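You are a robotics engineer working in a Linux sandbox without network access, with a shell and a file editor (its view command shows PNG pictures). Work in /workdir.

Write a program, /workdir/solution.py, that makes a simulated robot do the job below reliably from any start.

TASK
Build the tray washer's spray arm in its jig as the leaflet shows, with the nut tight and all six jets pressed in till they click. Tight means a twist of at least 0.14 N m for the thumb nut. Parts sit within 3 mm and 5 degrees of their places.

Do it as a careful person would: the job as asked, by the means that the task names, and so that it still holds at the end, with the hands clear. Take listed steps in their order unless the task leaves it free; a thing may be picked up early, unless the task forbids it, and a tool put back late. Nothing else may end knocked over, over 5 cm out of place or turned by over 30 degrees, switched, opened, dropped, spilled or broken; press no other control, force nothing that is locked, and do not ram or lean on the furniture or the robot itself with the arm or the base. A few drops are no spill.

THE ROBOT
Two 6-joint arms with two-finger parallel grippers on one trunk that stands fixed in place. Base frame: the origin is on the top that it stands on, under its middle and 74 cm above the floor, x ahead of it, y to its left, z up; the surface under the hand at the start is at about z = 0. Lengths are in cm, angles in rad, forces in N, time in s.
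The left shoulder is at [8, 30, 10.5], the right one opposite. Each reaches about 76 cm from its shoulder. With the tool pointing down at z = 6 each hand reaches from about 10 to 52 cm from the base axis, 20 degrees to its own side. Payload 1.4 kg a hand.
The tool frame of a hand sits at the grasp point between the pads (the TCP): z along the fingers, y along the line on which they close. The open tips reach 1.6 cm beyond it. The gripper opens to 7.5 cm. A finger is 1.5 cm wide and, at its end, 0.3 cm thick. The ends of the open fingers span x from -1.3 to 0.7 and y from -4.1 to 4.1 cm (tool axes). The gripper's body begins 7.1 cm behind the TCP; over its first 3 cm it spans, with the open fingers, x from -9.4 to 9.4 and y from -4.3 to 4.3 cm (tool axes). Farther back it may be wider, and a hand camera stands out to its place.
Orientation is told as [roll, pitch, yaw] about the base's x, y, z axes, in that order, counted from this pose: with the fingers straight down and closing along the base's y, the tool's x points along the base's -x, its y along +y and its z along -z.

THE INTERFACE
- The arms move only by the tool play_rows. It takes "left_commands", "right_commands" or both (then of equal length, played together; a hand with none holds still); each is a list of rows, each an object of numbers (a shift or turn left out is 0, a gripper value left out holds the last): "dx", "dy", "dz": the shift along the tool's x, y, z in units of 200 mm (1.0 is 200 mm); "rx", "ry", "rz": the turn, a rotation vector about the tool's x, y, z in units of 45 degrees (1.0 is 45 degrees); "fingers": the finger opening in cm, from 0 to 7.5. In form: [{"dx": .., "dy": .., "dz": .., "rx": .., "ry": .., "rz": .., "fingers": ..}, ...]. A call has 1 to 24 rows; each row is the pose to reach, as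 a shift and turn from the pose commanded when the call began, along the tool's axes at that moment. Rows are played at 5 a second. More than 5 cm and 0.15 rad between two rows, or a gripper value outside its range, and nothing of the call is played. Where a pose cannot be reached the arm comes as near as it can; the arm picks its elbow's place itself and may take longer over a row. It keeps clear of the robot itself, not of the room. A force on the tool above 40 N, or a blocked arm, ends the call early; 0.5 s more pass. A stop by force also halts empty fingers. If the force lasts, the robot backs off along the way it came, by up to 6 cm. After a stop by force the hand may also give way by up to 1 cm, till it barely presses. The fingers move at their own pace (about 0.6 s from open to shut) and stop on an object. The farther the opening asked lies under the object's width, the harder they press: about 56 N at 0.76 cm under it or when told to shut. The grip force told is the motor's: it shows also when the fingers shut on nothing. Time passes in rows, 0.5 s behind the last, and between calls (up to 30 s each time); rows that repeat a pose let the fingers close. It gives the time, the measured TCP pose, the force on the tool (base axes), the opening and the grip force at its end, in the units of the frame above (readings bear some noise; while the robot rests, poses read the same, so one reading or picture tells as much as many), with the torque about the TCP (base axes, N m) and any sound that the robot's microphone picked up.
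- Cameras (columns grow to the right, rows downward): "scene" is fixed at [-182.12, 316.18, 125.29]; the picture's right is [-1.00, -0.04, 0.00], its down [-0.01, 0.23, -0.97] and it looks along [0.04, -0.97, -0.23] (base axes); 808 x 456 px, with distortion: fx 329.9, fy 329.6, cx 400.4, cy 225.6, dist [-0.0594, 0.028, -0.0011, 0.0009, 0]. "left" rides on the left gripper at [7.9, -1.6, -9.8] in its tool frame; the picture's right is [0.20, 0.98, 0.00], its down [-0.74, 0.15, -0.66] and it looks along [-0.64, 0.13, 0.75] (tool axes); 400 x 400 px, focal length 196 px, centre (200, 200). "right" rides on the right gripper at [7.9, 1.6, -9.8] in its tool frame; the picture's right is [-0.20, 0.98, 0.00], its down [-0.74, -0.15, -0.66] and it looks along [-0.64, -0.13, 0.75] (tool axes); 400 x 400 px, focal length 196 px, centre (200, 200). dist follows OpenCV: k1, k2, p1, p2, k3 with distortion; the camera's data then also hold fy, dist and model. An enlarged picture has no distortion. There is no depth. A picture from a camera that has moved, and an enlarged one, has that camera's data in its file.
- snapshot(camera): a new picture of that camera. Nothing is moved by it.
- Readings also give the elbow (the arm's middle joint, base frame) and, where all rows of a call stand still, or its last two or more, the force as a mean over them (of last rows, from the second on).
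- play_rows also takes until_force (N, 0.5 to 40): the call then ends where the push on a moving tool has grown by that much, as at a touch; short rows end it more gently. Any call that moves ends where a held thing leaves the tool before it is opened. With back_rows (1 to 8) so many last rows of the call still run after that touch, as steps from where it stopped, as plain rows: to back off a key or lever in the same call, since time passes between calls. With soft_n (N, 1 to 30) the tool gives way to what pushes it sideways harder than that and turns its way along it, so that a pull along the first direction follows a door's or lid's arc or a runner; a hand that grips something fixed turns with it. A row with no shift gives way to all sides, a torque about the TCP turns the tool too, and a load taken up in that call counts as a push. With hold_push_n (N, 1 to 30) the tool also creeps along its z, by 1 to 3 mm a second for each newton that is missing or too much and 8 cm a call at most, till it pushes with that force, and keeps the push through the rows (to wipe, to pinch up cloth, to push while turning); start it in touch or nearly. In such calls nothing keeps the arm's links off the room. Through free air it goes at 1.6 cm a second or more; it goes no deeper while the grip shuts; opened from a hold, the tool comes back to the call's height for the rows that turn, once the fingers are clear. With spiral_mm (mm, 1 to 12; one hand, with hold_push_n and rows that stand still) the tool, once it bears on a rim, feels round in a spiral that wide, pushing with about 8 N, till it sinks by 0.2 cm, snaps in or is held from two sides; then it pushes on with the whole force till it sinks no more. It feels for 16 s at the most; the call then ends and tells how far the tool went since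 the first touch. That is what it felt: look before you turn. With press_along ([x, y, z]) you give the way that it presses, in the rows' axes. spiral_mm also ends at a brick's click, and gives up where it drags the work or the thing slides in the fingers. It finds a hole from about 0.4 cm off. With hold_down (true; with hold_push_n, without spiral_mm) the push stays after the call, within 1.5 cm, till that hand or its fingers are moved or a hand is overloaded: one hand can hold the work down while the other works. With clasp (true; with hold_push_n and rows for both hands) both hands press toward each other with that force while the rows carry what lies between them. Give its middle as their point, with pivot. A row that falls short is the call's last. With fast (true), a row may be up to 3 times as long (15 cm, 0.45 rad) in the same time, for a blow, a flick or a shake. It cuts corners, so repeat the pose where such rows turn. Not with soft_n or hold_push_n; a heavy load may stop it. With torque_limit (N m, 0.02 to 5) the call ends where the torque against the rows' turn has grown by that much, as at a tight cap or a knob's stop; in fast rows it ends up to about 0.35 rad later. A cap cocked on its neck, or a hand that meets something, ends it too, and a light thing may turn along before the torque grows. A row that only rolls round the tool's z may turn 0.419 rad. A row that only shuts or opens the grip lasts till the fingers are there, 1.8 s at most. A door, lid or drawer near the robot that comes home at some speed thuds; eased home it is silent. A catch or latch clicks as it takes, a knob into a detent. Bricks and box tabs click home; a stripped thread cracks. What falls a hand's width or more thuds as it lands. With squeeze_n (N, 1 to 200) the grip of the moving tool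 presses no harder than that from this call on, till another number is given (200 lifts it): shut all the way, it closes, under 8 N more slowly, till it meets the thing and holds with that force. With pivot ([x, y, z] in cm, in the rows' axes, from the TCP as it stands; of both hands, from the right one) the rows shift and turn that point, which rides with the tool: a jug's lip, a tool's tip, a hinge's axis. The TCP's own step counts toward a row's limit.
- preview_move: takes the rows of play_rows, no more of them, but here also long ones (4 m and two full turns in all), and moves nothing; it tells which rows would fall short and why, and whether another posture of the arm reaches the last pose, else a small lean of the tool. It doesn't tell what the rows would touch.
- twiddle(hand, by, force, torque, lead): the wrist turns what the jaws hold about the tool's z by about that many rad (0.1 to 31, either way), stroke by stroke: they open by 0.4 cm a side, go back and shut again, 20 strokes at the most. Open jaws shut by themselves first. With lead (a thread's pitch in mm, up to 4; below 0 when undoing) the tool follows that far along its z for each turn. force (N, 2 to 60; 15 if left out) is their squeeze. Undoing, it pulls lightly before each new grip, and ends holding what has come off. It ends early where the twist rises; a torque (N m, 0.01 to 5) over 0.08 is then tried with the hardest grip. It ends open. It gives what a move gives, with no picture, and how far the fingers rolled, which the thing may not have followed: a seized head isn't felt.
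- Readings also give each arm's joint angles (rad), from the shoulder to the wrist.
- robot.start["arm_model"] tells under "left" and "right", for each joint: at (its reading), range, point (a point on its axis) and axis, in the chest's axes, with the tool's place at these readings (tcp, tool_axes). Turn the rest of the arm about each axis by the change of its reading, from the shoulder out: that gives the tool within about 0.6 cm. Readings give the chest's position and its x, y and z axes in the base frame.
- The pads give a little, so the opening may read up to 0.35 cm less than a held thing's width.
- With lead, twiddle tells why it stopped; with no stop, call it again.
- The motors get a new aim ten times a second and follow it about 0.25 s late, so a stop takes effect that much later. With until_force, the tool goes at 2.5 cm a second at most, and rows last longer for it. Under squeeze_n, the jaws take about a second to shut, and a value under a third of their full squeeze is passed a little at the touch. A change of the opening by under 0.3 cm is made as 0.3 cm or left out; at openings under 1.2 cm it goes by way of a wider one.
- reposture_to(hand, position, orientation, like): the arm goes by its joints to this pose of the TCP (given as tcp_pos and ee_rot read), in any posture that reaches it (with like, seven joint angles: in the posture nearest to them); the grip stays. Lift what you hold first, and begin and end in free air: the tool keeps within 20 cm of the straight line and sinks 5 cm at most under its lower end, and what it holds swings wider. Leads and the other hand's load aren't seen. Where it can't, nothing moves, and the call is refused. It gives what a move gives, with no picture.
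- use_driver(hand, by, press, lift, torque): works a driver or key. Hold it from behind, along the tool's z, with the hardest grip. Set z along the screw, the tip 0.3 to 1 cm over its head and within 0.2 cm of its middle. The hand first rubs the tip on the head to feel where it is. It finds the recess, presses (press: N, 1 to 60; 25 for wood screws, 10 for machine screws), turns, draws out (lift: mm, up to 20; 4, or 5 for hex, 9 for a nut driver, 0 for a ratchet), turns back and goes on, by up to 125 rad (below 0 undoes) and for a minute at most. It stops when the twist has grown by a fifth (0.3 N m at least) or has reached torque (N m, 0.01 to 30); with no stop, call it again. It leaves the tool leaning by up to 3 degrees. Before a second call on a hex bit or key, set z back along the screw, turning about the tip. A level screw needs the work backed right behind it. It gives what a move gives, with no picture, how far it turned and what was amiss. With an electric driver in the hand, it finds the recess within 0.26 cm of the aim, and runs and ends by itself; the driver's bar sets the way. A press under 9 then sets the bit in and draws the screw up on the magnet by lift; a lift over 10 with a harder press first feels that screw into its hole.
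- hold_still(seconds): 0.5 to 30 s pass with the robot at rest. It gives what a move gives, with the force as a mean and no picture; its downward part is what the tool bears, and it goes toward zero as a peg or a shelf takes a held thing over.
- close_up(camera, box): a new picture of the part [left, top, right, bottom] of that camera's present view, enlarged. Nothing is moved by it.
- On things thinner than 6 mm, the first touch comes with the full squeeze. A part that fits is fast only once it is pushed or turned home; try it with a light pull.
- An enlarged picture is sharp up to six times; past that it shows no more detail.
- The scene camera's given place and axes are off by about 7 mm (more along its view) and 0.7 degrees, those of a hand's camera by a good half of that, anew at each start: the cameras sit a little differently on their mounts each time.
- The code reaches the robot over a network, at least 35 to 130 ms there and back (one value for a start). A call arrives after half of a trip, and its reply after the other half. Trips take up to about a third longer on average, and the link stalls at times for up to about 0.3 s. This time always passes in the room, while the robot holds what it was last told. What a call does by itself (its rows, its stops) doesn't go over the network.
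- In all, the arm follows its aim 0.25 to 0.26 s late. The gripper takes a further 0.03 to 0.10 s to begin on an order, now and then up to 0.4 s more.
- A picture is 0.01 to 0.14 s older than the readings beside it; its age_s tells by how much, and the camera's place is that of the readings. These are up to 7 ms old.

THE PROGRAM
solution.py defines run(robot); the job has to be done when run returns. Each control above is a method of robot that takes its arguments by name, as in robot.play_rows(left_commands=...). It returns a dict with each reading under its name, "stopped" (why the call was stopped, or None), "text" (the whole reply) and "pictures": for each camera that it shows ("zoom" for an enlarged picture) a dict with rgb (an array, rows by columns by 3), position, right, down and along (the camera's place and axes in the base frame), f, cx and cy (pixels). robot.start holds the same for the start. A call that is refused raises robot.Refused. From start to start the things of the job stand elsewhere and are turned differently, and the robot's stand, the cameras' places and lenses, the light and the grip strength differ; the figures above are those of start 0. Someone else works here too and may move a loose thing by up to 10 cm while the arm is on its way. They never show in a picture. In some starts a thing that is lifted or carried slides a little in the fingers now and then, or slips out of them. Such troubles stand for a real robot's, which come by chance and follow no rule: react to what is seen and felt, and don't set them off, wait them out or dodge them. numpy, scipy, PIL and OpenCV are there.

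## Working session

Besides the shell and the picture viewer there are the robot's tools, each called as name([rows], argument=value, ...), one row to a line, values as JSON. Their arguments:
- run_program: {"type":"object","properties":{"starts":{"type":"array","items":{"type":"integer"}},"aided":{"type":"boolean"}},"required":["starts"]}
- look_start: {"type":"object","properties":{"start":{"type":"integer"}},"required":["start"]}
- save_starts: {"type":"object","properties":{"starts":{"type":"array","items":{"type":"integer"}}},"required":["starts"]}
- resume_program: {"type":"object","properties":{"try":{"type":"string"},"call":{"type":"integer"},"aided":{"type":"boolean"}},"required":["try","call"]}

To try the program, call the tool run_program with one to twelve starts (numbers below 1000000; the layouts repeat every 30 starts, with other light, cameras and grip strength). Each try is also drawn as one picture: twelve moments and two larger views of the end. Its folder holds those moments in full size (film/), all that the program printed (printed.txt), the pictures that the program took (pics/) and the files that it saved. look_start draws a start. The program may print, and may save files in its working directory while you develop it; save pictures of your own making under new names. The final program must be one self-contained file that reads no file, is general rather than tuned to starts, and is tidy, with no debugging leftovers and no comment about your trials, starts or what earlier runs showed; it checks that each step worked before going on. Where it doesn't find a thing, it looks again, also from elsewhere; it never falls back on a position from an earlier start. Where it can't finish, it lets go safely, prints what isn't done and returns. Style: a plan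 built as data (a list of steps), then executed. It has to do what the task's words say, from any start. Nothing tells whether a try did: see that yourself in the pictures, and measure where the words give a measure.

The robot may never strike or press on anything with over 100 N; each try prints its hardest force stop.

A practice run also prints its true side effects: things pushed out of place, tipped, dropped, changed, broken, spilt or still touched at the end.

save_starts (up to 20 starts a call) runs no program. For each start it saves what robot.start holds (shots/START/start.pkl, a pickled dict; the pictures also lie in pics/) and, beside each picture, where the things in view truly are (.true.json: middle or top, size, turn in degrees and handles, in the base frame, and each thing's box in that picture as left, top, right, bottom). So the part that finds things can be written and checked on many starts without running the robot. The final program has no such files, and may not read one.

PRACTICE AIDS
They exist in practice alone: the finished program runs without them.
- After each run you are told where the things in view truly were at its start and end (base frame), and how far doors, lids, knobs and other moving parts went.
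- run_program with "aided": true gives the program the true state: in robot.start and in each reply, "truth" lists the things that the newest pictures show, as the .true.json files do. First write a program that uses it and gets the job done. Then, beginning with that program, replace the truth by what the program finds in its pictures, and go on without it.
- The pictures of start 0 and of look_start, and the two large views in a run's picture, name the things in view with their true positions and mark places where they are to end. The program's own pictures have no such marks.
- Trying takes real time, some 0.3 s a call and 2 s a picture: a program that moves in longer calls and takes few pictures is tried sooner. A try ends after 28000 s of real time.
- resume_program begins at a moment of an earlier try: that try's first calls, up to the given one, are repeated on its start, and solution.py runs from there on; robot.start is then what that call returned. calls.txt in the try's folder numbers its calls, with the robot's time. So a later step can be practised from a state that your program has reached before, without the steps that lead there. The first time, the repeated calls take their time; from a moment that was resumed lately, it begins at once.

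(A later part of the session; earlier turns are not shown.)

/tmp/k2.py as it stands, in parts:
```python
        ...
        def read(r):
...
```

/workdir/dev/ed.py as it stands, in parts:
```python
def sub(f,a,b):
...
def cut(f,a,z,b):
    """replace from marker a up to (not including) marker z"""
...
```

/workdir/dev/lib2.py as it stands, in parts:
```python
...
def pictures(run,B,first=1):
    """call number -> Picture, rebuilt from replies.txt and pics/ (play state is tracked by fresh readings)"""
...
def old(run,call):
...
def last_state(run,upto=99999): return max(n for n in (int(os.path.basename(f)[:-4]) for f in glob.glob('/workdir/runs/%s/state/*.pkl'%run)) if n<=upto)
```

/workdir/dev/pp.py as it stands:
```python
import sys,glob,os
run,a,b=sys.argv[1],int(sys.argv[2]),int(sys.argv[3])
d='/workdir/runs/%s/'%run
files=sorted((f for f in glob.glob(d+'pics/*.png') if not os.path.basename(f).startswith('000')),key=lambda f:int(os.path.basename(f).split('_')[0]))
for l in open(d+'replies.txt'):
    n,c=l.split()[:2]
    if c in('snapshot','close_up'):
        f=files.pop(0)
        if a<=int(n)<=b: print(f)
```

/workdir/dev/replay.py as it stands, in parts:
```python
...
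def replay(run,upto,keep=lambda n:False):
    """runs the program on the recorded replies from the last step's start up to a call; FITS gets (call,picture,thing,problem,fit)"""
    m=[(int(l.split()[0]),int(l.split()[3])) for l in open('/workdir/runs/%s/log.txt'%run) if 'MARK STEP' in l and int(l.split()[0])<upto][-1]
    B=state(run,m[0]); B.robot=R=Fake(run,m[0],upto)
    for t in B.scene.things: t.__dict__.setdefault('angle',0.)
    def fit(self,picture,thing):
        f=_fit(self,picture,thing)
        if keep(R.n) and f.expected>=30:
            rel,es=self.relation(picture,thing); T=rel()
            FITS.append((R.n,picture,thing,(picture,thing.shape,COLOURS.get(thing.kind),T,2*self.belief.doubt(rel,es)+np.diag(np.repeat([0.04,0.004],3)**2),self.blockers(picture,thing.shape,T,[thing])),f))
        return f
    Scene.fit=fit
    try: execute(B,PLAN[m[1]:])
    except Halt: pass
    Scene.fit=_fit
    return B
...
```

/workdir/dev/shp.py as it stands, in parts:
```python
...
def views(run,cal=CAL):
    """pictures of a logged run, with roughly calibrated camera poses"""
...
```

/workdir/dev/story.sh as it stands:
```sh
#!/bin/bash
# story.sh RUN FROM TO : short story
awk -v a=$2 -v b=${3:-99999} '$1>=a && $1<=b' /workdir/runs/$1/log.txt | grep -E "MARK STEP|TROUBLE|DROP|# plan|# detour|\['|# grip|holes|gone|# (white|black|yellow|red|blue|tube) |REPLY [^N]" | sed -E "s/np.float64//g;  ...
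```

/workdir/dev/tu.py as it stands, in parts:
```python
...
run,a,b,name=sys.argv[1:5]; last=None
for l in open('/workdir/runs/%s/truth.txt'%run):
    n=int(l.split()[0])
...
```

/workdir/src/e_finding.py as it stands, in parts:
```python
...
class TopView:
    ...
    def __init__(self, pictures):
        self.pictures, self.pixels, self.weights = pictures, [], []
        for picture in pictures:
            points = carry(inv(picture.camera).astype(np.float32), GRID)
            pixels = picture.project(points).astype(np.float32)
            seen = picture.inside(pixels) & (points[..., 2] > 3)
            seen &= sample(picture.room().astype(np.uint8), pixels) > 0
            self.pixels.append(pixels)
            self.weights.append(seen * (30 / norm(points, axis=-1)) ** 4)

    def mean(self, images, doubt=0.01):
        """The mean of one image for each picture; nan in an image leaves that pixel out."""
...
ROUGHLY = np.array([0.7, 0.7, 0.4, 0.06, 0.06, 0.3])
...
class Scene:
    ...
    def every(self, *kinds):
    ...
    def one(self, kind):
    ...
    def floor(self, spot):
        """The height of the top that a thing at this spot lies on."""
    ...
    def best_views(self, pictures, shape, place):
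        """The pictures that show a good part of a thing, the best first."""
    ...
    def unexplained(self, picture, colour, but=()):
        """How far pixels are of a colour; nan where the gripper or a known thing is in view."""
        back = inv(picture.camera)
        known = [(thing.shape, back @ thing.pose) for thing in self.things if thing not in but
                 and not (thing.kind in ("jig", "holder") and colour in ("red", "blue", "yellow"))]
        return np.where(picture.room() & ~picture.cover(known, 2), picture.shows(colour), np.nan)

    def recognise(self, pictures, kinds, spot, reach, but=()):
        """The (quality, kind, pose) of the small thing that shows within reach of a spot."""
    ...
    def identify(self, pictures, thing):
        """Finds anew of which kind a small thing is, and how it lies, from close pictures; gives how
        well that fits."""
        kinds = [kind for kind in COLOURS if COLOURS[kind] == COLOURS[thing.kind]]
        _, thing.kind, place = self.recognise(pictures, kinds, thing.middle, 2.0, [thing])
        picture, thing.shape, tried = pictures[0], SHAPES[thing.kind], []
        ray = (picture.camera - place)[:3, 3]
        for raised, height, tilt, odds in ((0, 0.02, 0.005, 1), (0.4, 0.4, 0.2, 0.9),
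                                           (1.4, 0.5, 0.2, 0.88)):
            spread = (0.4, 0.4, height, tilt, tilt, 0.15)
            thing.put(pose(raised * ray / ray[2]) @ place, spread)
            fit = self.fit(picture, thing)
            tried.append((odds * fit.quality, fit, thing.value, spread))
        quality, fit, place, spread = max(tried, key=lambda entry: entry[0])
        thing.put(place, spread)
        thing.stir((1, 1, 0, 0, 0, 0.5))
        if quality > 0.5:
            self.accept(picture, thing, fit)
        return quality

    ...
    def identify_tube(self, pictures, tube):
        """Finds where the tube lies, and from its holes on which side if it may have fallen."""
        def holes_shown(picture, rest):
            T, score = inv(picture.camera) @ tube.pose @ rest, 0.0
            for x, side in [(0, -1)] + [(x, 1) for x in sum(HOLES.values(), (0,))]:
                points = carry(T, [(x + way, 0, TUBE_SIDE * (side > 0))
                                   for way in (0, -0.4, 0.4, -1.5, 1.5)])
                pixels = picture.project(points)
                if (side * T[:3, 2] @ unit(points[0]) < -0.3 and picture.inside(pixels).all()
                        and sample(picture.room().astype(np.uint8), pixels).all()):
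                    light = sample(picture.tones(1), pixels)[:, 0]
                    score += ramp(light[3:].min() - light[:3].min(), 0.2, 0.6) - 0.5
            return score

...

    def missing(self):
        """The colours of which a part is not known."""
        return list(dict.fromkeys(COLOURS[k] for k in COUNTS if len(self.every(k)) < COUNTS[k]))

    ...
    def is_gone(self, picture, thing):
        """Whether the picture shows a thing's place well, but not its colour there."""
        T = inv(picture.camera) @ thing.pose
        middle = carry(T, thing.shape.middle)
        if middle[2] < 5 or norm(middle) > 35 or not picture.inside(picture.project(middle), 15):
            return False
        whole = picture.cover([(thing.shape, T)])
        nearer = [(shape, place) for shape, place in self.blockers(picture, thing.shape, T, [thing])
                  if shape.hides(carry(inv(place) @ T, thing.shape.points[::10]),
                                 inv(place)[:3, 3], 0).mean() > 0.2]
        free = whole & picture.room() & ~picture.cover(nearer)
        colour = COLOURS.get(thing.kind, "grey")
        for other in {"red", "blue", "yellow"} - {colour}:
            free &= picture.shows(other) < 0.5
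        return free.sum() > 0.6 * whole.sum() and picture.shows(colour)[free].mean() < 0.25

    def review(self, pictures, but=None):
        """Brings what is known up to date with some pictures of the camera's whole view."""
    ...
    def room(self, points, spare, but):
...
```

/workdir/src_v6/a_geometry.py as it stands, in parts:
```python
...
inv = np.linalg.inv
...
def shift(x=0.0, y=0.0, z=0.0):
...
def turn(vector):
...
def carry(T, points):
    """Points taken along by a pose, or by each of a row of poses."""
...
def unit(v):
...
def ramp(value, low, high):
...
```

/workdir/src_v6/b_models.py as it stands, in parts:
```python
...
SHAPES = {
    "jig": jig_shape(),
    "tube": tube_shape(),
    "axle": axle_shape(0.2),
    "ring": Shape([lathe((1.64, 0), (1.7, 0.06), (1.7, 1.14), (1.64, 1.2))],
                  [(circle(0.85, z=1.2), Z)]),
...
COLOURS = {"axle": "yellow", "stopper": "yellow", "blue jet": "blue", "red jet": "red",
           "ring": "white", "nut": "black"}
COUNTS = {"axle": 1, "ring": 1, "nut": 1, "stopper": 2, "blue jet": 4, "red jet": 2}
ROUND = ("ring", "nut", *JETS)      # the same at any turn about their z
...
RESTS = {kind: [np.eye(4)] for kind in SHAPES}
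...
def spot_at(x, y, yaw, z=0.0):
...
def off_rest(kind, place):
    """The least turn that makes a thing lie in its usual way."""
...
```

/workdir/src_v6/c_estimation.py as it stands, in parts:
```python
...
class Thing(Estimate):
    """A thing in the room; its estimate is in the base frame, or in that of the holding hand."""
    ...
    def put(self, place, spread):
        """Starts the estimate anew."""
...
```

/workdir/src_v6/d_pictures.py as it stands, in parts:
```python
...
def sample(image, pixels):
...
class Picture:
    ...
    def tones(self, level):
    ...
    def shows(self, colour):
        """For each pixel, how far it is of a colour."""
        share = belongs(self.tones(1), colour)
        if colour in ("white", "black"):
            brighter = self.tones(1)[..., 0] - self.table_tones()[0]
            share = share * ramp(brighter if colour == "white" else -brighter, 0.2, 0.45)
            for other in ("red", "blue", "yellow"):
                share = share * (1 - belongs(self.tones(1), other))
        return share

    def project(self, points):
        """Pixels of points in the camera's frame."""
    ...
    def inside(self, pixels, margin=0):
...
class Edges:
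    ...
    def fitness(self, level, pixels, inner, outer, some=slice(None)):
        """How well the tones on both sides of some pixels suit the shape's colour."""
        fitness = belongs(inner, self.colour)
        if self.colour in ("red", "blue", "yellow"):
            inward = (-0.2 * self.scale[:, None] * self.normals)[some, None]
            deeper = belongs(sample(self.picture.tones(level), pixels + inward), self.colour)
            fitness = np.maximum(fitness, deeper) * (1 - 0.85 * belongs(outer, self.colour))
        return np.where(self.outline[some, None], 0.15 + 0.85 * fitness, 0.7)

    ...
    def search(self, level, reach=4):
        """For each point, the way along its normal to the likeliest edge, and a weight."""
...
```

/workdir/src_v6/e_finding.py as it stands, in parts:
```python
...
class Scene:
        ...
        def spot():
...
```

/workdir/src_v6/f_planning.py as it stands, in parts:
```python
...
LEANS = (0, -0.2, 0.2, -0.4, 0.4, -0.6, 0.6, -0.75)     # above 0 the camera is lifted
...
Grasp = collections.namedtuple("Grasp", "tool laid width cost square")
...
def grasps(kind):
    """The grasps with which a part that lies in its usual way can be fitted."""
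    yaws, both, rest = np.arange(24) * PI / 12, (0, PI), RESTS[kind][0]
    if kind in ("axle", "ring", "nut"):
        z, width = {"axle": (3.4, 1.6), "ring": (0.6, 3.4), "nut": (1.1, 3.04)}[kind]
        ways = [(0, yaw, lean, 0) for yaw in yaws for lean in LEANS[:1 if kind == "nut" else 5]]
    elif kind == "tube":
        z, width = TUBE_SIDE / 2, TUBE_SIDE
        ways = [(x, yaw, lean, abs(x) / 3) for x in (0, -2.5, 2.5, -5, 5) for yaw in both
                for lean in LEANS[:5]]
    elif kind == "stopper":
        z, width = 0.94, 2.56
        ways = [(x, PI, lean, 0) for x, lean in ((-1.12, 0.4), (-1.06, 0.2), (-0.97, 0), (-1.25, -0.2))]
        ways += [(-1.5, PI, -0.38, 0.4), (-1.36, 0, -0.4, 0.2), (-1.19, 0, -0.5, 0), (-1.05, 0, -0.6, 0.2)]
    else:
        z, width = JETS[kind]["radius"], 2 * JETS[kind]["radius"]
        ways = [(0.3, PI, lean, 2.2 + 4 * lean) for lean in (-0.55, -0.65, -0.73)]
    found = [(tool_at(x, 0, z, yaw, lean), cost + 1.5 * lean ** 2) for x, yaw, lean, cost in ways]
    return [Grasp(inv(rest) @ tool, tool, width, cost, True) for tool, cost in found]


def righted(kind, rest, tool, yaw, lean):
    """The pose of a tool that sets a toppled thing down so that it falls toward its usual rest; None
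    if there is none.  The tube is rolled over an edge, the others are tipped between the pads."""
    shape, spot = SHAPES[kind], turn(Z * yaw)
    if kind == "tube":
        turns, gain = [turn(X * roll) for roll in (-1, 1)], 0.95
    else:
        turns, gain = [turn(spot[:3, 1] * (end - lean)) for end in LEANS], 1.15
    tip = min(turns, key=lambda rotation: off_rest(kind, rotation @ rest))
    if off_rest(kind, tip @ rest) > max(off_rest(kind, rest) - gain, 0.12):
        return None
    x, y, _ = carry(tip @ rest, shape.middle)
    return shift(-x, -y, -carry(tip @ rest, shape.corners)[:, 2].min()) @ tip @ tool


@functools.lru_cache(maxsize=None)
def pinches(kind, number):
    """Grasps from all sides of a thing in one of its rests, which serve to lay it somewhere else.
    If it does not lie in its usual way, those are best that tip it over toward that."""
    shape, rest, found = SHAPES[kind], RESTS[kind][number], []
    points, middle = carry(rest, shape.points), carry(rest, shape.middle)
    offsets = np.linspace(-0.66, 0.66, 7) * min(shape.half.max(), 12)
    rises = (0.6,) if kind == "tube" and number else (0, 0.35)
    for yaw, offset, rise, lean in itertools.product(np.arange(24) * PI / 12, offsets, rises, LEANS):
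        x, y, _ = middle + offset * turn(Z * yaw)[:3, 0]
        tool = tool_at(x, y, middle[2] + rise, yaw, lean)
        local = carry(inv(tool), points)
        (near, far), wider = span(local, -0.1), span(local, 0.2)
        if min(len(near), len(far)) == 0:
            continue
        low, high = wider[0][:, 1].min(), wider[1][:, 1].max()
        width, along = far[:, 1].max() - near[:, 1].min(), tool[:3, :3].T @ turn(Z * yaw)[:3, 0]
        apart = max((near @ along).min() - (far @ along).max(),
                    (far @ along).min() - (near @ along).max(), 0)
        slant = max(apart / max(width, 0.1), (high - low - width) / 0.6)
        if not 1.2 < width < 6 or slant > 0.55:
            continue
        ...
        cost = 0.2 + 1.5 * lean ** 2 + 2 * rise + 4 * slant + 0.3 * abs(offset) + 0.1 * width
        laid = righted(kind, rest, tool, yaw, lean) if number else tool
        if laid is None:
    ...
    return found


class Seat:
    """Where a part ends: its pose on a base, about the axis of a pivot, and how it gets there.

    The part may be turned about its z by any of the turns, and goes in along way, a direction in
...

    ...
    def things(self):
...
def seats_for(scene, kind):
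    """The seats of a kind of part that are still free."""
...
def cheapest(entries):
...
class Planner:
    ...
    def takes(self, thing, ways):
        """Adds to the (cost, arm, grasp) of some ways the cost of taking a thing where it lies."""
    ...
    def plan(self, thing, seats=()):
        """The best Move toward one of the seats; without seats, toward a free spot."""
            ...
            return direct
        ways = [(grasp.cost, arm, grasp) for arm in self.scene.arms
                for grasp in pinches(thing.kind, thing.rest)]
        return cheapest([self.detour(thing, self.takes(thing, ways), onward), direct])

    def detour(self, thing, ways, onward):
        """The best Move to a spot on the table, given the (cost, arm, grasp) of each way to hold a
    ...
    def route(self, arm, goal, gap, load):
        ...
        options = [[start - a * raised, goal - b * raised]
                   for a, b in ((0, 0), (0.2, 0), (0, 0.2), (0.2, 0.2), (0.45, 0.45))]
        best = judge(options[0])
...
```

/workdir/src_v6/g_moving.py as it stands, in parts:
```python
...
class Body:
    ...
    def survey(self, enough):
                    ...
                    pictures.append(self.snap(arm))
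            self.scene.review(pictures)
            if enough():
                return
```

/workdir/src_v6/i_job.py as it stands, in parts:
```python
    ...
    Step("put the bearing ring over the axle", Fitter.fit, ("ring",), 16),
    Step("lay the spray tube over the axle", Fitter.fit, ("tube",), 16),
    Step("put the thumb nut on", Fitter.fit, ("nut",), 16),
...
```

```bash
cd /workdir && cat > /tmp/e2.py <<'E'
exec(open('/workdir/dev/ed.py').read())
sub('b_models.py','COUNTS = {','HUES = ("red", "blue", "yellow")    # the colours that stand out against everything\nCOUNTS = {')
sub('e_finding.py','colour in ("red", "blue", "yellow"))]','colour in HUES)]')
sub('e_finding.py','for other in {"red", "blue", "yellow"} - {colour}:','for other in set(HUES) - {colour}:')
sub('d_pictures.py','for other in ("red", "blue", "yellow"):','for other in HUES:')
sub('d_pictures.py','if self.colour in ("red", "blue", "yellow"):','if self.colour in HUES:')
sub('e_finding.py','''        kinds = [kind for kind in COLOURS if COLOURS[kind] == COLOURS[thing.kind]]
        _, thing.kind, place = self.recognise(pictures, kinds, thing.middle, 2.0, [thing])
''','''        kinds, place = [kind for kind in COLOURS if COLOURS[kind] == COLOURS[thing.kind]], thing.pose
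        if COLOURS[thing.kind] in HUES or not self.floor(thing.middle):
            _, thing.kind, place = self.recognise(pictures, kinds, thing.middle, 2.0, [thing])
''')
sub('e_finding.py','''    def missing(self):''','''    def find_on_tops(self, pictures, kind):
        """Looks by its outline alone for a part on the jig or the holder."""
        thing, tried = Thing(self.belief, kind, np.eye(4), 1.0), []
        for base in self.every("jig", "holder"):
            xs, ys = (np.arange(0.7 - half, half, 1.4) for half in base.shape.half[:2])
            for x, y, _ in carry(base.pose, list(itertools.product(xs, ys, [0]))):
                thing.put(shift(x, y, self.floor((x, y))), (0.4, 0.4, 0.02, 0.005, 0.005, 0.005))
                for picture in self.best_views(pictures, thing.shape, thing.pose)[:1]:
                    fit = self.fit(picture, thing)
                    tried.append((fit.quality * ramp(fit.expected, 60, 100), picture.camera @ fit.pose))
        say("# tops", kind, np.sort([t[0] for t in tried])[-8:])
        quality, place = max(tried, key=lambda entry: entry[0], default=(0, None))
        if quality > 0.7:
            thing.put(place, ROUGHLY)
            self.things.append(thing)

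    def missing(self):''')
sub('g_moving.py','''            self.scene.review(pictures)
            if enough():''','''            self.scene.review(pictures)
            for kind in COLOURS:
                if COLOURS[kind] not in HUES and not self.scene.one(kind):
                    self.scene.find_on_tops(pictures, kind)
            if enough():''')
# righting
cut('f_planning.py','''    if kind == "tube":
        turns, gain''','''    if off_rest(kind, tip @ rest)''','''    turns = ([turn(X * roll) for roll in (-1, 1)] if kind == "tube"
             else [turn(spot[:3, 1] * (end - lean)) for end in LEANS])
    tip = min(turns, key=lambda rotation: off_rest(kind, rotation @ rest))
    gain = {"tube": 0.95, "ring": 0.7, "nut": 1.3 if rest[2, 2] < -0.5 else 0.95}.get(kind, 1.15)
''')
sub('f_planning.py','''def pinches(kind, number):
    """Grasps from all sides of a thing in one of its rests, which serve to lay it somewhere else.
    If it does not lie in its usual way, those are best that tip it over toward that."""
    shape, rest, found = SHAPES[kind], RESTS[kind][number], []
''','''def pinches(kind, number):
    """Grasps from all sides of a thing in one of its rests: those that serve to lay it somewhere
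    else as it is, and those that tip it over toward its usual rest."""
    shape, rest, plain, tipping = SHAPES[kind], RESTS[kind][number], [], []
''')
cut('f_planning.py','''        laid = righted(kind, rest, tool, yaw, lean) if number else tool''','''

class Seat''','''        plain.append(Grasp(inv(rest) @ tool, tool, high - low, cost, False))
        laid = righted(kind, rest, tool, yaw, lean) if number else None
        if laid is not None:
            tipping.append(plain[-1]._replace(laid=laid))
    return plain, tipping
''')
cut('f_planning.py','''        ways = [(grasp.cost, arm, grasp) for arm in self.scene.arms
                for grasp in pinches''','''    def detour''','''        plain, tipping = ([(grasp.cost, arm, grasp) for arm in self.scene.arms for grasp in some]
                          for some in pinches(thing.kind, thing.rest))
        move = self.detour(thing, self.takes(thing, tipping if thing.rest else plain), onward)
        if thing.rest and move.arm is None:
            onward = [(cost, arm, grasp._replace(laid=RESTS[thing.kind][thing.rest] @ grasp.tool))
                      for cost, arm, grasp in tipping]
            move = self.detour(thing, self.takes(thing, plain), onward)
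        return cheapest([move, direct])

''')
sub('f_planning.py','''for a, b in ((0, 0), (0.2, 0), (0, 0.2), (0.2, 0.2), (0.45, 0.45))]''','''for a, b in ((0, 0), (0.2, 0), (0, 0.2), (0.2, 0.2), (0.45, 0.45), (0.1, 0.1), (0.1, 0))]''')
E
python /tmp/e2.py; cat > /tmp/t2.py <<'E'
exec(open('/workdir/dev/replay.py').read())
for k in RESTS:
    if len(RESTS[k])>1: print(k,[tuple(map(len,pinches(k,n))) for n in range(len(RESTS[k]))])
say=print
run='038_start64'
B=old(run,last_state(run,234)); P=pictures(run,B); S=B.scene
S.things=[t for t in S.things if t.kind!='ring']
for a,b in((236,236),(237,257),(258,276)):
    t=time.time(); S.find_on_tops([p for n,p in P.items() if a<=n<=b and not p.enlarged],'ring'); r=S.one('ring'); print(r and r.middle,time.time()-t)
    S.things=[t for t in S.things if t.kind!='ring']
S.things=[t for t in S.things if t.kind!='nut']
S.find_on_tops([p for n,p in P.items() if 237<=n<=276 and not p.enlarged],'nut')
E
python /tmp/t2.py
```

```text
tube [(224, 0), (138, 138), (138, 138), (132, 132)]
axle [(1824, 0), (1013, 76)]
ring [(2688, 0), (1752, 488)]
nut [(2688, 0), (2374, 222), (2688, 672)]
stopper [(1816, 0), (1580, 76), (1580, 76), (1816, 798), (2116, 62)]
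blue jet [(2542, 0), (2688, 1190), (2602, 1084)]
red jet [(2180, 0), (2232, 924), (2217, 923)]
# tops ring [0.84 0.84 0.84 0.84 0.84 0.85 0.85 0.87]
[ 32.01 -29.79   1.7 ] 3.375696897506714
# tops ring [0.58 0.58 0.6  0.63 0.63 0.64 0.71 0.75]
[32.37 -7.55  1.19] 6.750249624252319
# tops ring [0.8  0.8  0.8  0.81 0.81 0.81 0.81 0.81]
[ 31.96 -29.85   1.84] 6.9469616413116455
# tops nut [0.53 0.53 0.55 0.58 0.59 0.64 0.7  0.72]
```

```bash
cd /workdir && cat > /tmp/e3.py <<'E'
exec(open('/workdir/dev/ed.py').read())
cut('e_finding.py','''                for picture in self.best_views(pictures, thing.shape, thing.pose)[:1]:''','''        say("# tops"''','''                views = self.best_views(pictures, thing.shape, thing.pose)[:2]
                fits = [self.fit(picture, thing) for picture in views]
                if fits:
                    tried.append((np.mean([fit.quality * ramp(fit.expected, 60, 100) for fit in fits]),
                                  views[0].camera @ fits[0].pose))
''')
sub('e_finding.py','        if quality > 0.7:\n            thing.put(place, ROUGHLY)','        if quality > 0.72:\n            thing.put(place, ROUGHLY)')
E
python /tmp/e3.py; python /tmp/t2.py | tail -8; cat > /tmp/t3.py <<'E'
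exec(open('/workdir/dev/replay.py').read())
say=print
import subprocess
def truth(run,n,name):
    best=None
    for l in open('/workdir/runs/%s/truth.txt'%run):
        k=int(l.split()[0])
        if k>=n:
            t=[x[1:4] for x in eval(l[l.index('['):]) if name in x[0]]
            if t: return k,t
for run in ['038_start48','038_start60','038_start62','038_start68','038_start66','038_start40']:
    L=open('/workdir/runs/%s/log.txt'%run).read().splitlines()
    holes=[int(l.split()[0]) for l in L if '# holes' in l]
    plans=[(int(l.split()[0]),l) for l in L if '# plan tube' in l and int(l.split()[0]) in holes]
    plans=list(dict(plans).items())[:4]
    B=old(run,last_state(run,holes[0])); P=pictures(run,B); S=B.scene; S.fallen.add('tube')
    for n,l in plans:
        mid=np.array(re.search(r'\[(.*?)\]',l).group(1).split(),float)
        k,t=truth(run,n,'spray tube'); yaw=np.radians(t[0][1]+2)
        tube=S.one('tube'); tube.hand=None; tube.put(spot_at(mid[0],mid[1],yaw),ROUGHLY)
        prev=holes[holes.index(n)-1]; print(run,n,'was',mid,'truth',k,t)
        S.identify_tube([P[prev]],tube); S.identify_tube([P[n],P[prev]],tube); print('   ->',tube.middle,tube.rest)
E
python /tmp/t3.py 2>&1 | grep -v "tube spot"
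```

```text
red jet [(2180, 0), (2232, 924), (2217, 923)]
# tops ring [0.84 0.84 0.84 0.84 0.84 0.85 0.85 0.87]
[ 32.01 -29.79   1.7 ] 3.2935433387756348
# tops ring [0.61 0.63 0.63 0.63 0.64 0.65 0.65 0.67]
None 10.51066255569458
# tops ring [0.83 0.83 0.83 0.83 0.83 0.83 0.83 0.83]
[ 31.94 -29.84   1.88] 10.941280126571655
# tops nut [0.52 0.52 0.53 0.6  0.6  0.61 0.61 0.63]
038_start48 421 was [17.21  1.37  1.3 ] truth 421 [[[18.8, -5.9, 1.3], -80.0, 90]]
# holes True [-2.    0.93 -0.07 -0.5 ]
# holes True [-5.5 -1.5 -2.5 -1. ]
   -> [18.58 -5.92  1.3 ] 3
038_start48 463 was [ 30.07 -51.34   1.3 ] truth 474 [[[23.9, -51.1, 1.3], -179.0, 180]]
# holes True [-1.  -2.  -0.5  0.5]
# holes True [-2.  -2.5 -2.5  1. ]
   -> [ 22.64 -51.25   1.31] 3
038_start48 506 was [ 30.06 -51.43   1.3 ] truth 506 [[[23.6, -51.0, 1.3], -179.0, 90]]
# holes True [-2.  -1.   0.5 -0.5]
# holes True [-4.  -0.5  2.5 -1. ]
   -> [ 22.58 -51.33   1.31] 2
038_start48 544 was [ 30.01 -51.4    1.3 ] truth 544 [[[23.7, -50.9, 1.3], -180.0, 0]]
# holes True [ 2.  -2.  -0.5  0.5]
# holes True [ 4.  -2.5 -2.5  1. ]
   -> [ 22.6  -51.19   1.3 ] 0
038_start60 487 was [8.61 2.87 1.3 ] truth 487 [[[9.4, 9.7, 1.3], 83.0, 90]]
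# holes True [-2.5  0.5 -0.5 -0.5]
# holes True [-6.    4.17  0.   -1.  ]
   -> [9.52 9.63 1.3 ] 1
038_start60 534 was [ 17.13 -15.67   1.3 ] truth 534 [[[16.6, -8.6, 1.3], 96.0, 180]]
# holes True [-1.5 -0.5 -2.5  0.5]
# holes True [-2.5 -2.5 -3.   1. ]
   -> [16.57 -8.87  1.3 ] 3
038_start60 573 was [40.7  53.33  1.3 ] truth 573 [[[34.3, 53.1, 1.3], 179.0, 90]]
# holes True [-2.5  0.5 -1.5 -0.5]
# holes True [-4.5  1.1 -1.  -1. ]
   -> [33.81 53.21  1.3 ] 1
038_start60 618 was [40.17 53.55  1.3 ] truth 618 [[[35.1, 53.3, 1.3], 180.0, 0]]
# holes True [ 2.5 -0.5 -2.5  0.5]
# holes True [ 5.  -2.5 -3.   1. ]
   -> [34.69 53.43  1.3 ] 0
038_start62 458 was [16.67 -0.34  1.3 ] truth 458 [[[17.2, 3.7, 1.3], -97.0, 90]]
# holes True [-2.5  0.5 -1.5 -0.5]
# holes True [-5.    0.3  -1.92 -1.  ]
   -> [16.91  3.8   1.3 ] 1
038_start62 505 was [ 37.42 -35.11   1.3 ] truth 505 [[[40.7, -33.3, 1.3], -152.0, 90]]
# holes True [-3.    3.28  0.42  0.  ]
# holes True [-6.    3.04 -1.24 -0.5 ]
   -> [ 41.04 -33.6    1.3 ] 1
038_start62 550 was [ 37.4  -34.82   1.3 ] truth 550 [[[41.3, -32.6, 1.3], -151.0, 180]]
# holes True [-2.  -3.  -0.5  0.5]
# holes True [-4.  -3.5 -2.5  1. ]
   -> [ 41.72 -32.88   1.3 ] 3
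038_start62 593 was [ 37.23 -35.55   1.3 ] truth 593 [[[42.2, -32.7, 1.3], -151.0, 90]]
# holes True [-3.   -2.17  0.33 -0.5 ]
# holes True [-6.   -2.52  1.48 -1.  ]
   -> [ 42.24 -33.12   1.3 ] 2
038_start68 472 was [14.67  0.69  1.3 ] truth 472 [[[14.6, 13.6, 1.3], -90.0, 90]]
# holes True [-2.   0.5 -1.  -0.5]
# holes True [-3.5  -0.24 -1.   -0.5 ]
   -> [14.38 13.54  1.3 ] 1
038_start68 525 was [ 36.97 -29.15   1.3 ] truth 525 [[[48.1, -21.9, 1.3], -147.0, 90]]
# holes True [-2.5  2.   0.5 -0.5]
# holes True [-5.    1.25 -1.75 -1.  ]
   -> [ 48.22 -22.37   1.3 ] 1
038_start68 645 was [ 47.71 -21.64   1.3 ] truth 645 [[[47.6, -22.0, 1.3], -146.0, 90]]
# holes True [-3.    0.12  0.15 -0.5 ]
# holes True [-6.   -1.54 -3.15 -1.  ]
   -> [ 47.84 -21.73   1.33] 3
038_start68 692 was [ 46.79 -23.41   1.3 ] truth 692 [[[46.6, -23.3, 1.3], -149.0, 180]]
# holes True [-2.  -3.  -0.5  0.5]
# holes True [-4.  -3.5 -3.5  1. ]
   -> [ 46.9  -23.66   1.3 ] 3
038_start66 329 was [ 19.67 -17.65   1.3 ] truth 329 [[[23.1, -13.4, 2.1], 50.0, 176]]
# holes True [-2.  -0.5 -3.   0.5]
# holes True [-4.  -3.5 -3.5  1. ]
   -> [ 22.57 -13.69   2.12] 3
038_start66 371 was [ 45.91 -45.73   1.3 ] truth 371 [[[45.6, -46.1, 1.3], 30.0, 90]]
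# holes True [-3.    0.48 -2.02 -0.5 ]
# holes True [-6.  1. -4. -1.]
   -> [ 45.76 -45.81   1.3 ] 1
038_start66 393 was [ 45.85 -45.68   1.3 ] truth 393 [[[45.8, -45.9, 1.3], 32.0, 90]]
# holes True [-3.   0.5 -2.  -0.5]
# holes True [-6.    0.58 -3.92 -1.  ]
   -> [ 45.87 -45.66   1.3 ] 1
038_start66 436 was [ 44.24 -48.87   1.3 ] truth 436 [[[44.3, -49.0, 1.3], 30.0, 0]]
# holes True [ 3.  -0.5 -3.   0.5]
# holes True [ 3.16 -1.   -5.5   0.5 ]
   -> [ 45.18 -48.42   1.3 ] 0
038_start40 318 was [ 16.31 -10.62   1.3 ] truth 318 [[[16.3, -10.9, 1.3], -90.0, 90]]
# holes True [-3.    2.14  0.44 -0.5 ]
# holes True [-6.  -3.5 -3.5 -1. ]
   -> [ 16.45 -10.62   1.3 ] 3
038_start40 364 was [ 38.2  -48.84   1.3 ] truth 364 [[[39.2, -48.6, 1.3], -149.0, 180]]
# holes True [-2.  -3.  -0.5  0.5]
# holes True [-3.5 -5.  -1.  -0.5]
   -> [ 40.03 -47.78   1.3 ] 3
038_start40 407 was [ 38.7  -48.38   1.3 ] truth 407 [[[39.4, -48.3, 1.3], -150.0, 90]]
# holes True [-3.  -1.5  0.5 -0.5]
# holes True [-4.   -3.15  0.85 -0.5 ]
   -> [ 39.18 -47.97   1.3 ] 2
038_start40 451 was [ 39.32 -52.3    1.3 ] truth 451 [[[40.4, -52.1, 1.3], -150.0, 90]]
# holes True [-2.5 -2.   0.5 -0.5]
# holes True [-3.5 -3.5  1.  -0.5]
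   -> [ 40.15 -51.83   1.3 ] 2
```

```bash
cd /workdir && cat > /tmp/e4.py <<'E'
exec(open('/workdir/dev/ed.py').read())
cut('e_finding.py','''                pixels = picture.project(points)
                if (side *''','''            return score''','''                pixels, facing = picture.project(points), -side * T[:3, 2] @ unit(points[0])
                if (facing > 0.3 and picture.inside(pixels).all()
                        and sample(picture.room().astype(np.uint8), pixels).all()):
                    light = sample(picture.tones(1), pixels)[:, 0]
                    darker = ramp(light[3:].min() - light[:3].min(), 0.2, 0.6)
                    score += (darker - 0.5) * facing ** 2 * (1 if x else 2.5)
''')
E
python /tmp/e4.py; python /tmp/t3.py 2>&1 | grep -v "tube spot" | paste - - - - | sed -E 's/was.*truth [0-9]+//; s/# holes True//g; s/ +/ /g' | cut -c1-150; dev/story.sh 038_start43 150 | grep -E "DROP|plan|detour" | head
```

```text
038_start48 421 [[[18.8, -5.9, 1.3], -80.0, 90]]	 [-1.78 0.1 -0.03 -0.94]	 [-3.51 -0.17 -0.49 -1.44]	 -> [18.58 -5.92 1.3 ] 1
038_start48 463 [[[23.9, -51.1, 1.3], -179.0, 180]]	 [-0.09 -0.65 -0.31 0.74]	 [-0.02 -0.98 -0.87 1.55]	 -> [ 22.64 -51.25 1.31] 3
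038_start48 506 [[[23.6, -51.0, 1.3], -179.0, 90]]	 [-1.57 -0.05 0.3 -0.73]	 [-3.09 0.23 0.87 -1.53]	 -> [ 22.58 -51.33 1.31] 2
038_start48 544 [[[23.7, -50.9, 1.3], -180.0, 0]]	 [ 1.58 -0.65 -0.3 0.74]	 [ 3.15 -0.97 -0.85 1.55]	 -> [ 22.6 -51.19 1.3 ] 0
038_start60 487 [[[9.4, 9.7, 1.3], 83.0, 90]]	 [-0.93 -0.12 -0.63 -0.44]	 [-2.09 1.41 -0.18 -0.78]	 -> [9.52 9.63 1.3 ] 1
038_start60 534 [[[16.6, -8.6, 1.3], 96.0, 180]]	 [-0.25 -0.39 -0.91 0.73]	 [-0.25 -1.06 -1.28 1.48]	 -> [16.57 -8.87 1.3 ] 3
038_start60 573 [[[34.3, 53.1, 1.3], 179.0, 90]]	 [-1.87 0.29 -0.12 -0.78]	 [-3.37 0.66 0.19 -1.57]	 -> [33.81 53.21 1.3 ] 1
038_start60 618 [[[35.1, 53.3, 1.3], 180.0, 0]]	 [ 1.87 -0.31 -0.72 0.79]	 [ 3.64 -0.93 -1.09 1.58]	 -> [34.69 53.43 1.3 ] 0
038_start62 458 [[[17.2, 3.7, 1.3], -97.0, 90]]	 [-1.76 0.35 -0.09 -0.78]	 [-3.38 0.1 -0.45 -1.5 ]	 -> [16.91 3.8 1.3 ] 1
038_start62 505 [[[40.7, -33.3, 1.3], -152.0, 90]]	 [-1.05 1.4 0.42 0. ]	 [-2.85 1.39 0.14 -0.69]	 -> [ 41.04 -33.6 1.3 ] 1
038_start62 550 [[[41.3, -32.6, 1.3], -151.0, 180]]	 [-0.5 -0.86 -0.32 0.69]	 [-0.93 -1.12 -0.78 1.26]	 -> [ 41.72 -32.88 1.3 ] 3
038_start62 593 [[[42.2, -32.7, 1.3], -151.0, 90]]	 [-1.84 -0.37 0.21 -0.66]	 [-3.47 -0.51 0.37 -1.27]	 -> [ 42.24 -33.12 1.3 ] 2
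038_start68 472 [[[14.6, 13.6, 1.3], -90.0, 90]]	 [-1.39 0.24 -0.15 -0.53]	 [-2.23 0.09 -0.16 -0.51]	 -> [14.38 13.54 1.3 ] 1
038_start68 525 [[[48.1, -21.9, 1.3], -147.0, 90]]	 [-1.18 0.97 0.36 -0.4 ]	 [-2.3 0.8 -0.17 -0.78]	 -> [ 48.22 -22.37 1.3 ] 1
038_start68 645 [[[47.6, -22.0, 1.3], -146.0, 90]]	 [-1.82 0.17 0.1 -0.72]	 [-3.58 -0.51 -0.91 -1.4 ]	 -> [ 47.84 -21.73 1.33] 1
038_start68 692 [[[46.6, -23.3, 1.3], -149.0, 180]]	 [-0.41 -0.86 -0.34 0.79]	 [-0.8 -1.28 -1.22 1.5 ]	 -> [ 46.9 -23.66 1.3 ] 3
038_start66 329 [[[23.1, -13.4, 2.1], 50.0, 176]]	 [-0.39 -0.34 -0.87 0.78]	 [-0.7 -1.47 -1.45 1.37]	 -> [ 22.57 -13.69 2.12] 3
038_start66 371 [[[45.6, -46.1, 1.3], 30.0, 90]]	 [-1.87 0.3 -0.27 -0.66]	 [-2.77 0.77 -0.58 -0.99]	 -> [ 45.76 -45.81 1.3 ] 1
038_start66 393 [[[45.8, -45.9, 1.3], 32.0, 90]]	 [-1.84 0.31 -0.18 -0.72]	 [-2.75 0.5 -0.5 -1.06]	 -> [ 45.87 -45.66 1.3 ] 1
038_start66 436 [[[44.3, -49.0, 1.3], 30.0, 0]]	 [ 1.89 -0.38 -0.96 0.74]	 [ 1.89 -0.69 -1.92 0.73]	 -> [ 45.18 -48.42 1.3 ] 0
038_start40 318 [[[16.3, -10.9, 1.3], -90.0, 90]]	 [-1.87 0.63 0.3 -0.75]	 [-3.53 -1.37 -1.38 -1.41]	 -> [ 16.45 -10.62 1.3 ] 1
038_start40 364 [[[39.2, -48.6, 1.3], -149.0, 180]]	 [-0.41 -0.81 -0.32 0.8 ]	 [-1.96 -1.57 -0.58 -0.78]	 -> [ 40.03 -47.78 1.3 ] 2
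038_start40 407 [[[39.4, -48.3, 1.3], -150.0, 90]]	 [-2.01 -0.1 0.32 -0.8 ]	 [-2.11 -0.3 0.96 -0.8 ]	 -> [ 39.18 -47.97 1.3 ] 2
038_start40 451 [[[40.4, -52.1, 1.3], -150.0, 90]]	 [-1.36 -0.31 0.52 -0.61]	 [-1.47 -0.64 0.82 -0.6 ]	 -> [ 40.15 -51.83 1.3 ] 2
181 plan axle 0 [35.64 -42.29 3.4 ] home 0.00 direct 0.00
232 plan ring 0 [26.54 -39.87 0.6 ] home 0.08 direct 0.08
242 DROP ring 3 13
255 plan ring 1 [31.65 -34.21 1.7 ] home 0.08 direct inf
255 detour 8.47 ('right', ([32.8, -40.8]), (6.32), (1.20))
292 plan ring 1 [32.78 -40.65 1.7 ] home 0.08 direct inf
292 detour 8.42 ('right', ([32.8, -40.8]), (6.32), (1.20))
329 plan ring 1 [32.71 -40.79 1.7 ] home 0.08 direct inf
329 detour 8.42 ('right', ([32.8, -40.8]), (6.32), (1.20))
369 plan ring 1 [32.82 -40.65 1.7 ] home 0.08 direct inf
```

```bash
cd /workdir && cat > /tmp/t4.py <<'E'
exec(open('/workdir/dev/replay.py').read())
run='038_start43'
B=old(run,last_state(run,242)); S=B.scene; Pl=B.planner
rng=np.random.default_rng(1)
for kind,rest,n in [('ring',1,6),('nut',1,4),('nut',2,4),('axle',1,4),('stopper',1,3),('stopper',3,2),('stopper',4,3),('blue jet',1,2),('blue jet',2,2)]:
    t=S.every(kind)[0]; old_=t.value; seat=t.seat; t.seat=None; out=[]
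    for k in range(n):
        x,y=(32.8,-40.8) if k==0 else (rng.uniform(12,48),rng.uniform(25,50))
        t.put(spot_at(x,y,rng.uniform(0,6.3))@RESTS[kind][rest],ROUGHLY); t0=time.time()
        m=Pl.plan(t,seats_for(S,kind) if kind in('ring','nut') else ())
        out.append('none' if m.arm is None else '%.1f/%d°/%.0fs'%(m.cost,np.degrees(off_rest(kind,m.spot@m.grasp.laid@inv(m.grasp.tool))),time.time()-t0))
    print(kind,rest,out); t.value=old_; t.seat=seat
E
python /tmp/t4.py
```

```text
ring 1 ['2.7/44°/4s', '3.6/48°/3s', '2.9/48°/4s', '2.9/47°/3s', '2.8/47°/4s', '2.9/44°/4s']
nut 1 ['2.8/24°/2s', '4.4/24°/1s', '5.0/32°/2s', '4.4/28°/1s']
nut 2 ['3.1/102°/2s', '4.5/102°/1s', '7.8/102°/1s', '4.5/102°/1s']
axle 1 ['7.5/31°/1s', '3.6/104°/2s', '2.9/36°/1s', '4.0/36°/1s']
stopper 1 ['4.1/21°/1s', '3.9/21°/1s', '5.7/19°/0s']
stopper 3 ['3.3/114°/1s', '5.9/114°/1s']
stopper 4 ['3.5/21°/1s', '3.3/21°/1s', '4.4/12°/1s']
blue jet 1 ['2.8/24°/2s', '3.2/12°/1s']
blue jet 2 ['2.6/4°/2s', '3.3/5°/1s']
```

```bash
cd /workdir && python dev/build.py && grep -c DROP solution.py; cp -r src src_v7 && rm -rf src_v6
```

```text
2575 lines
0
```

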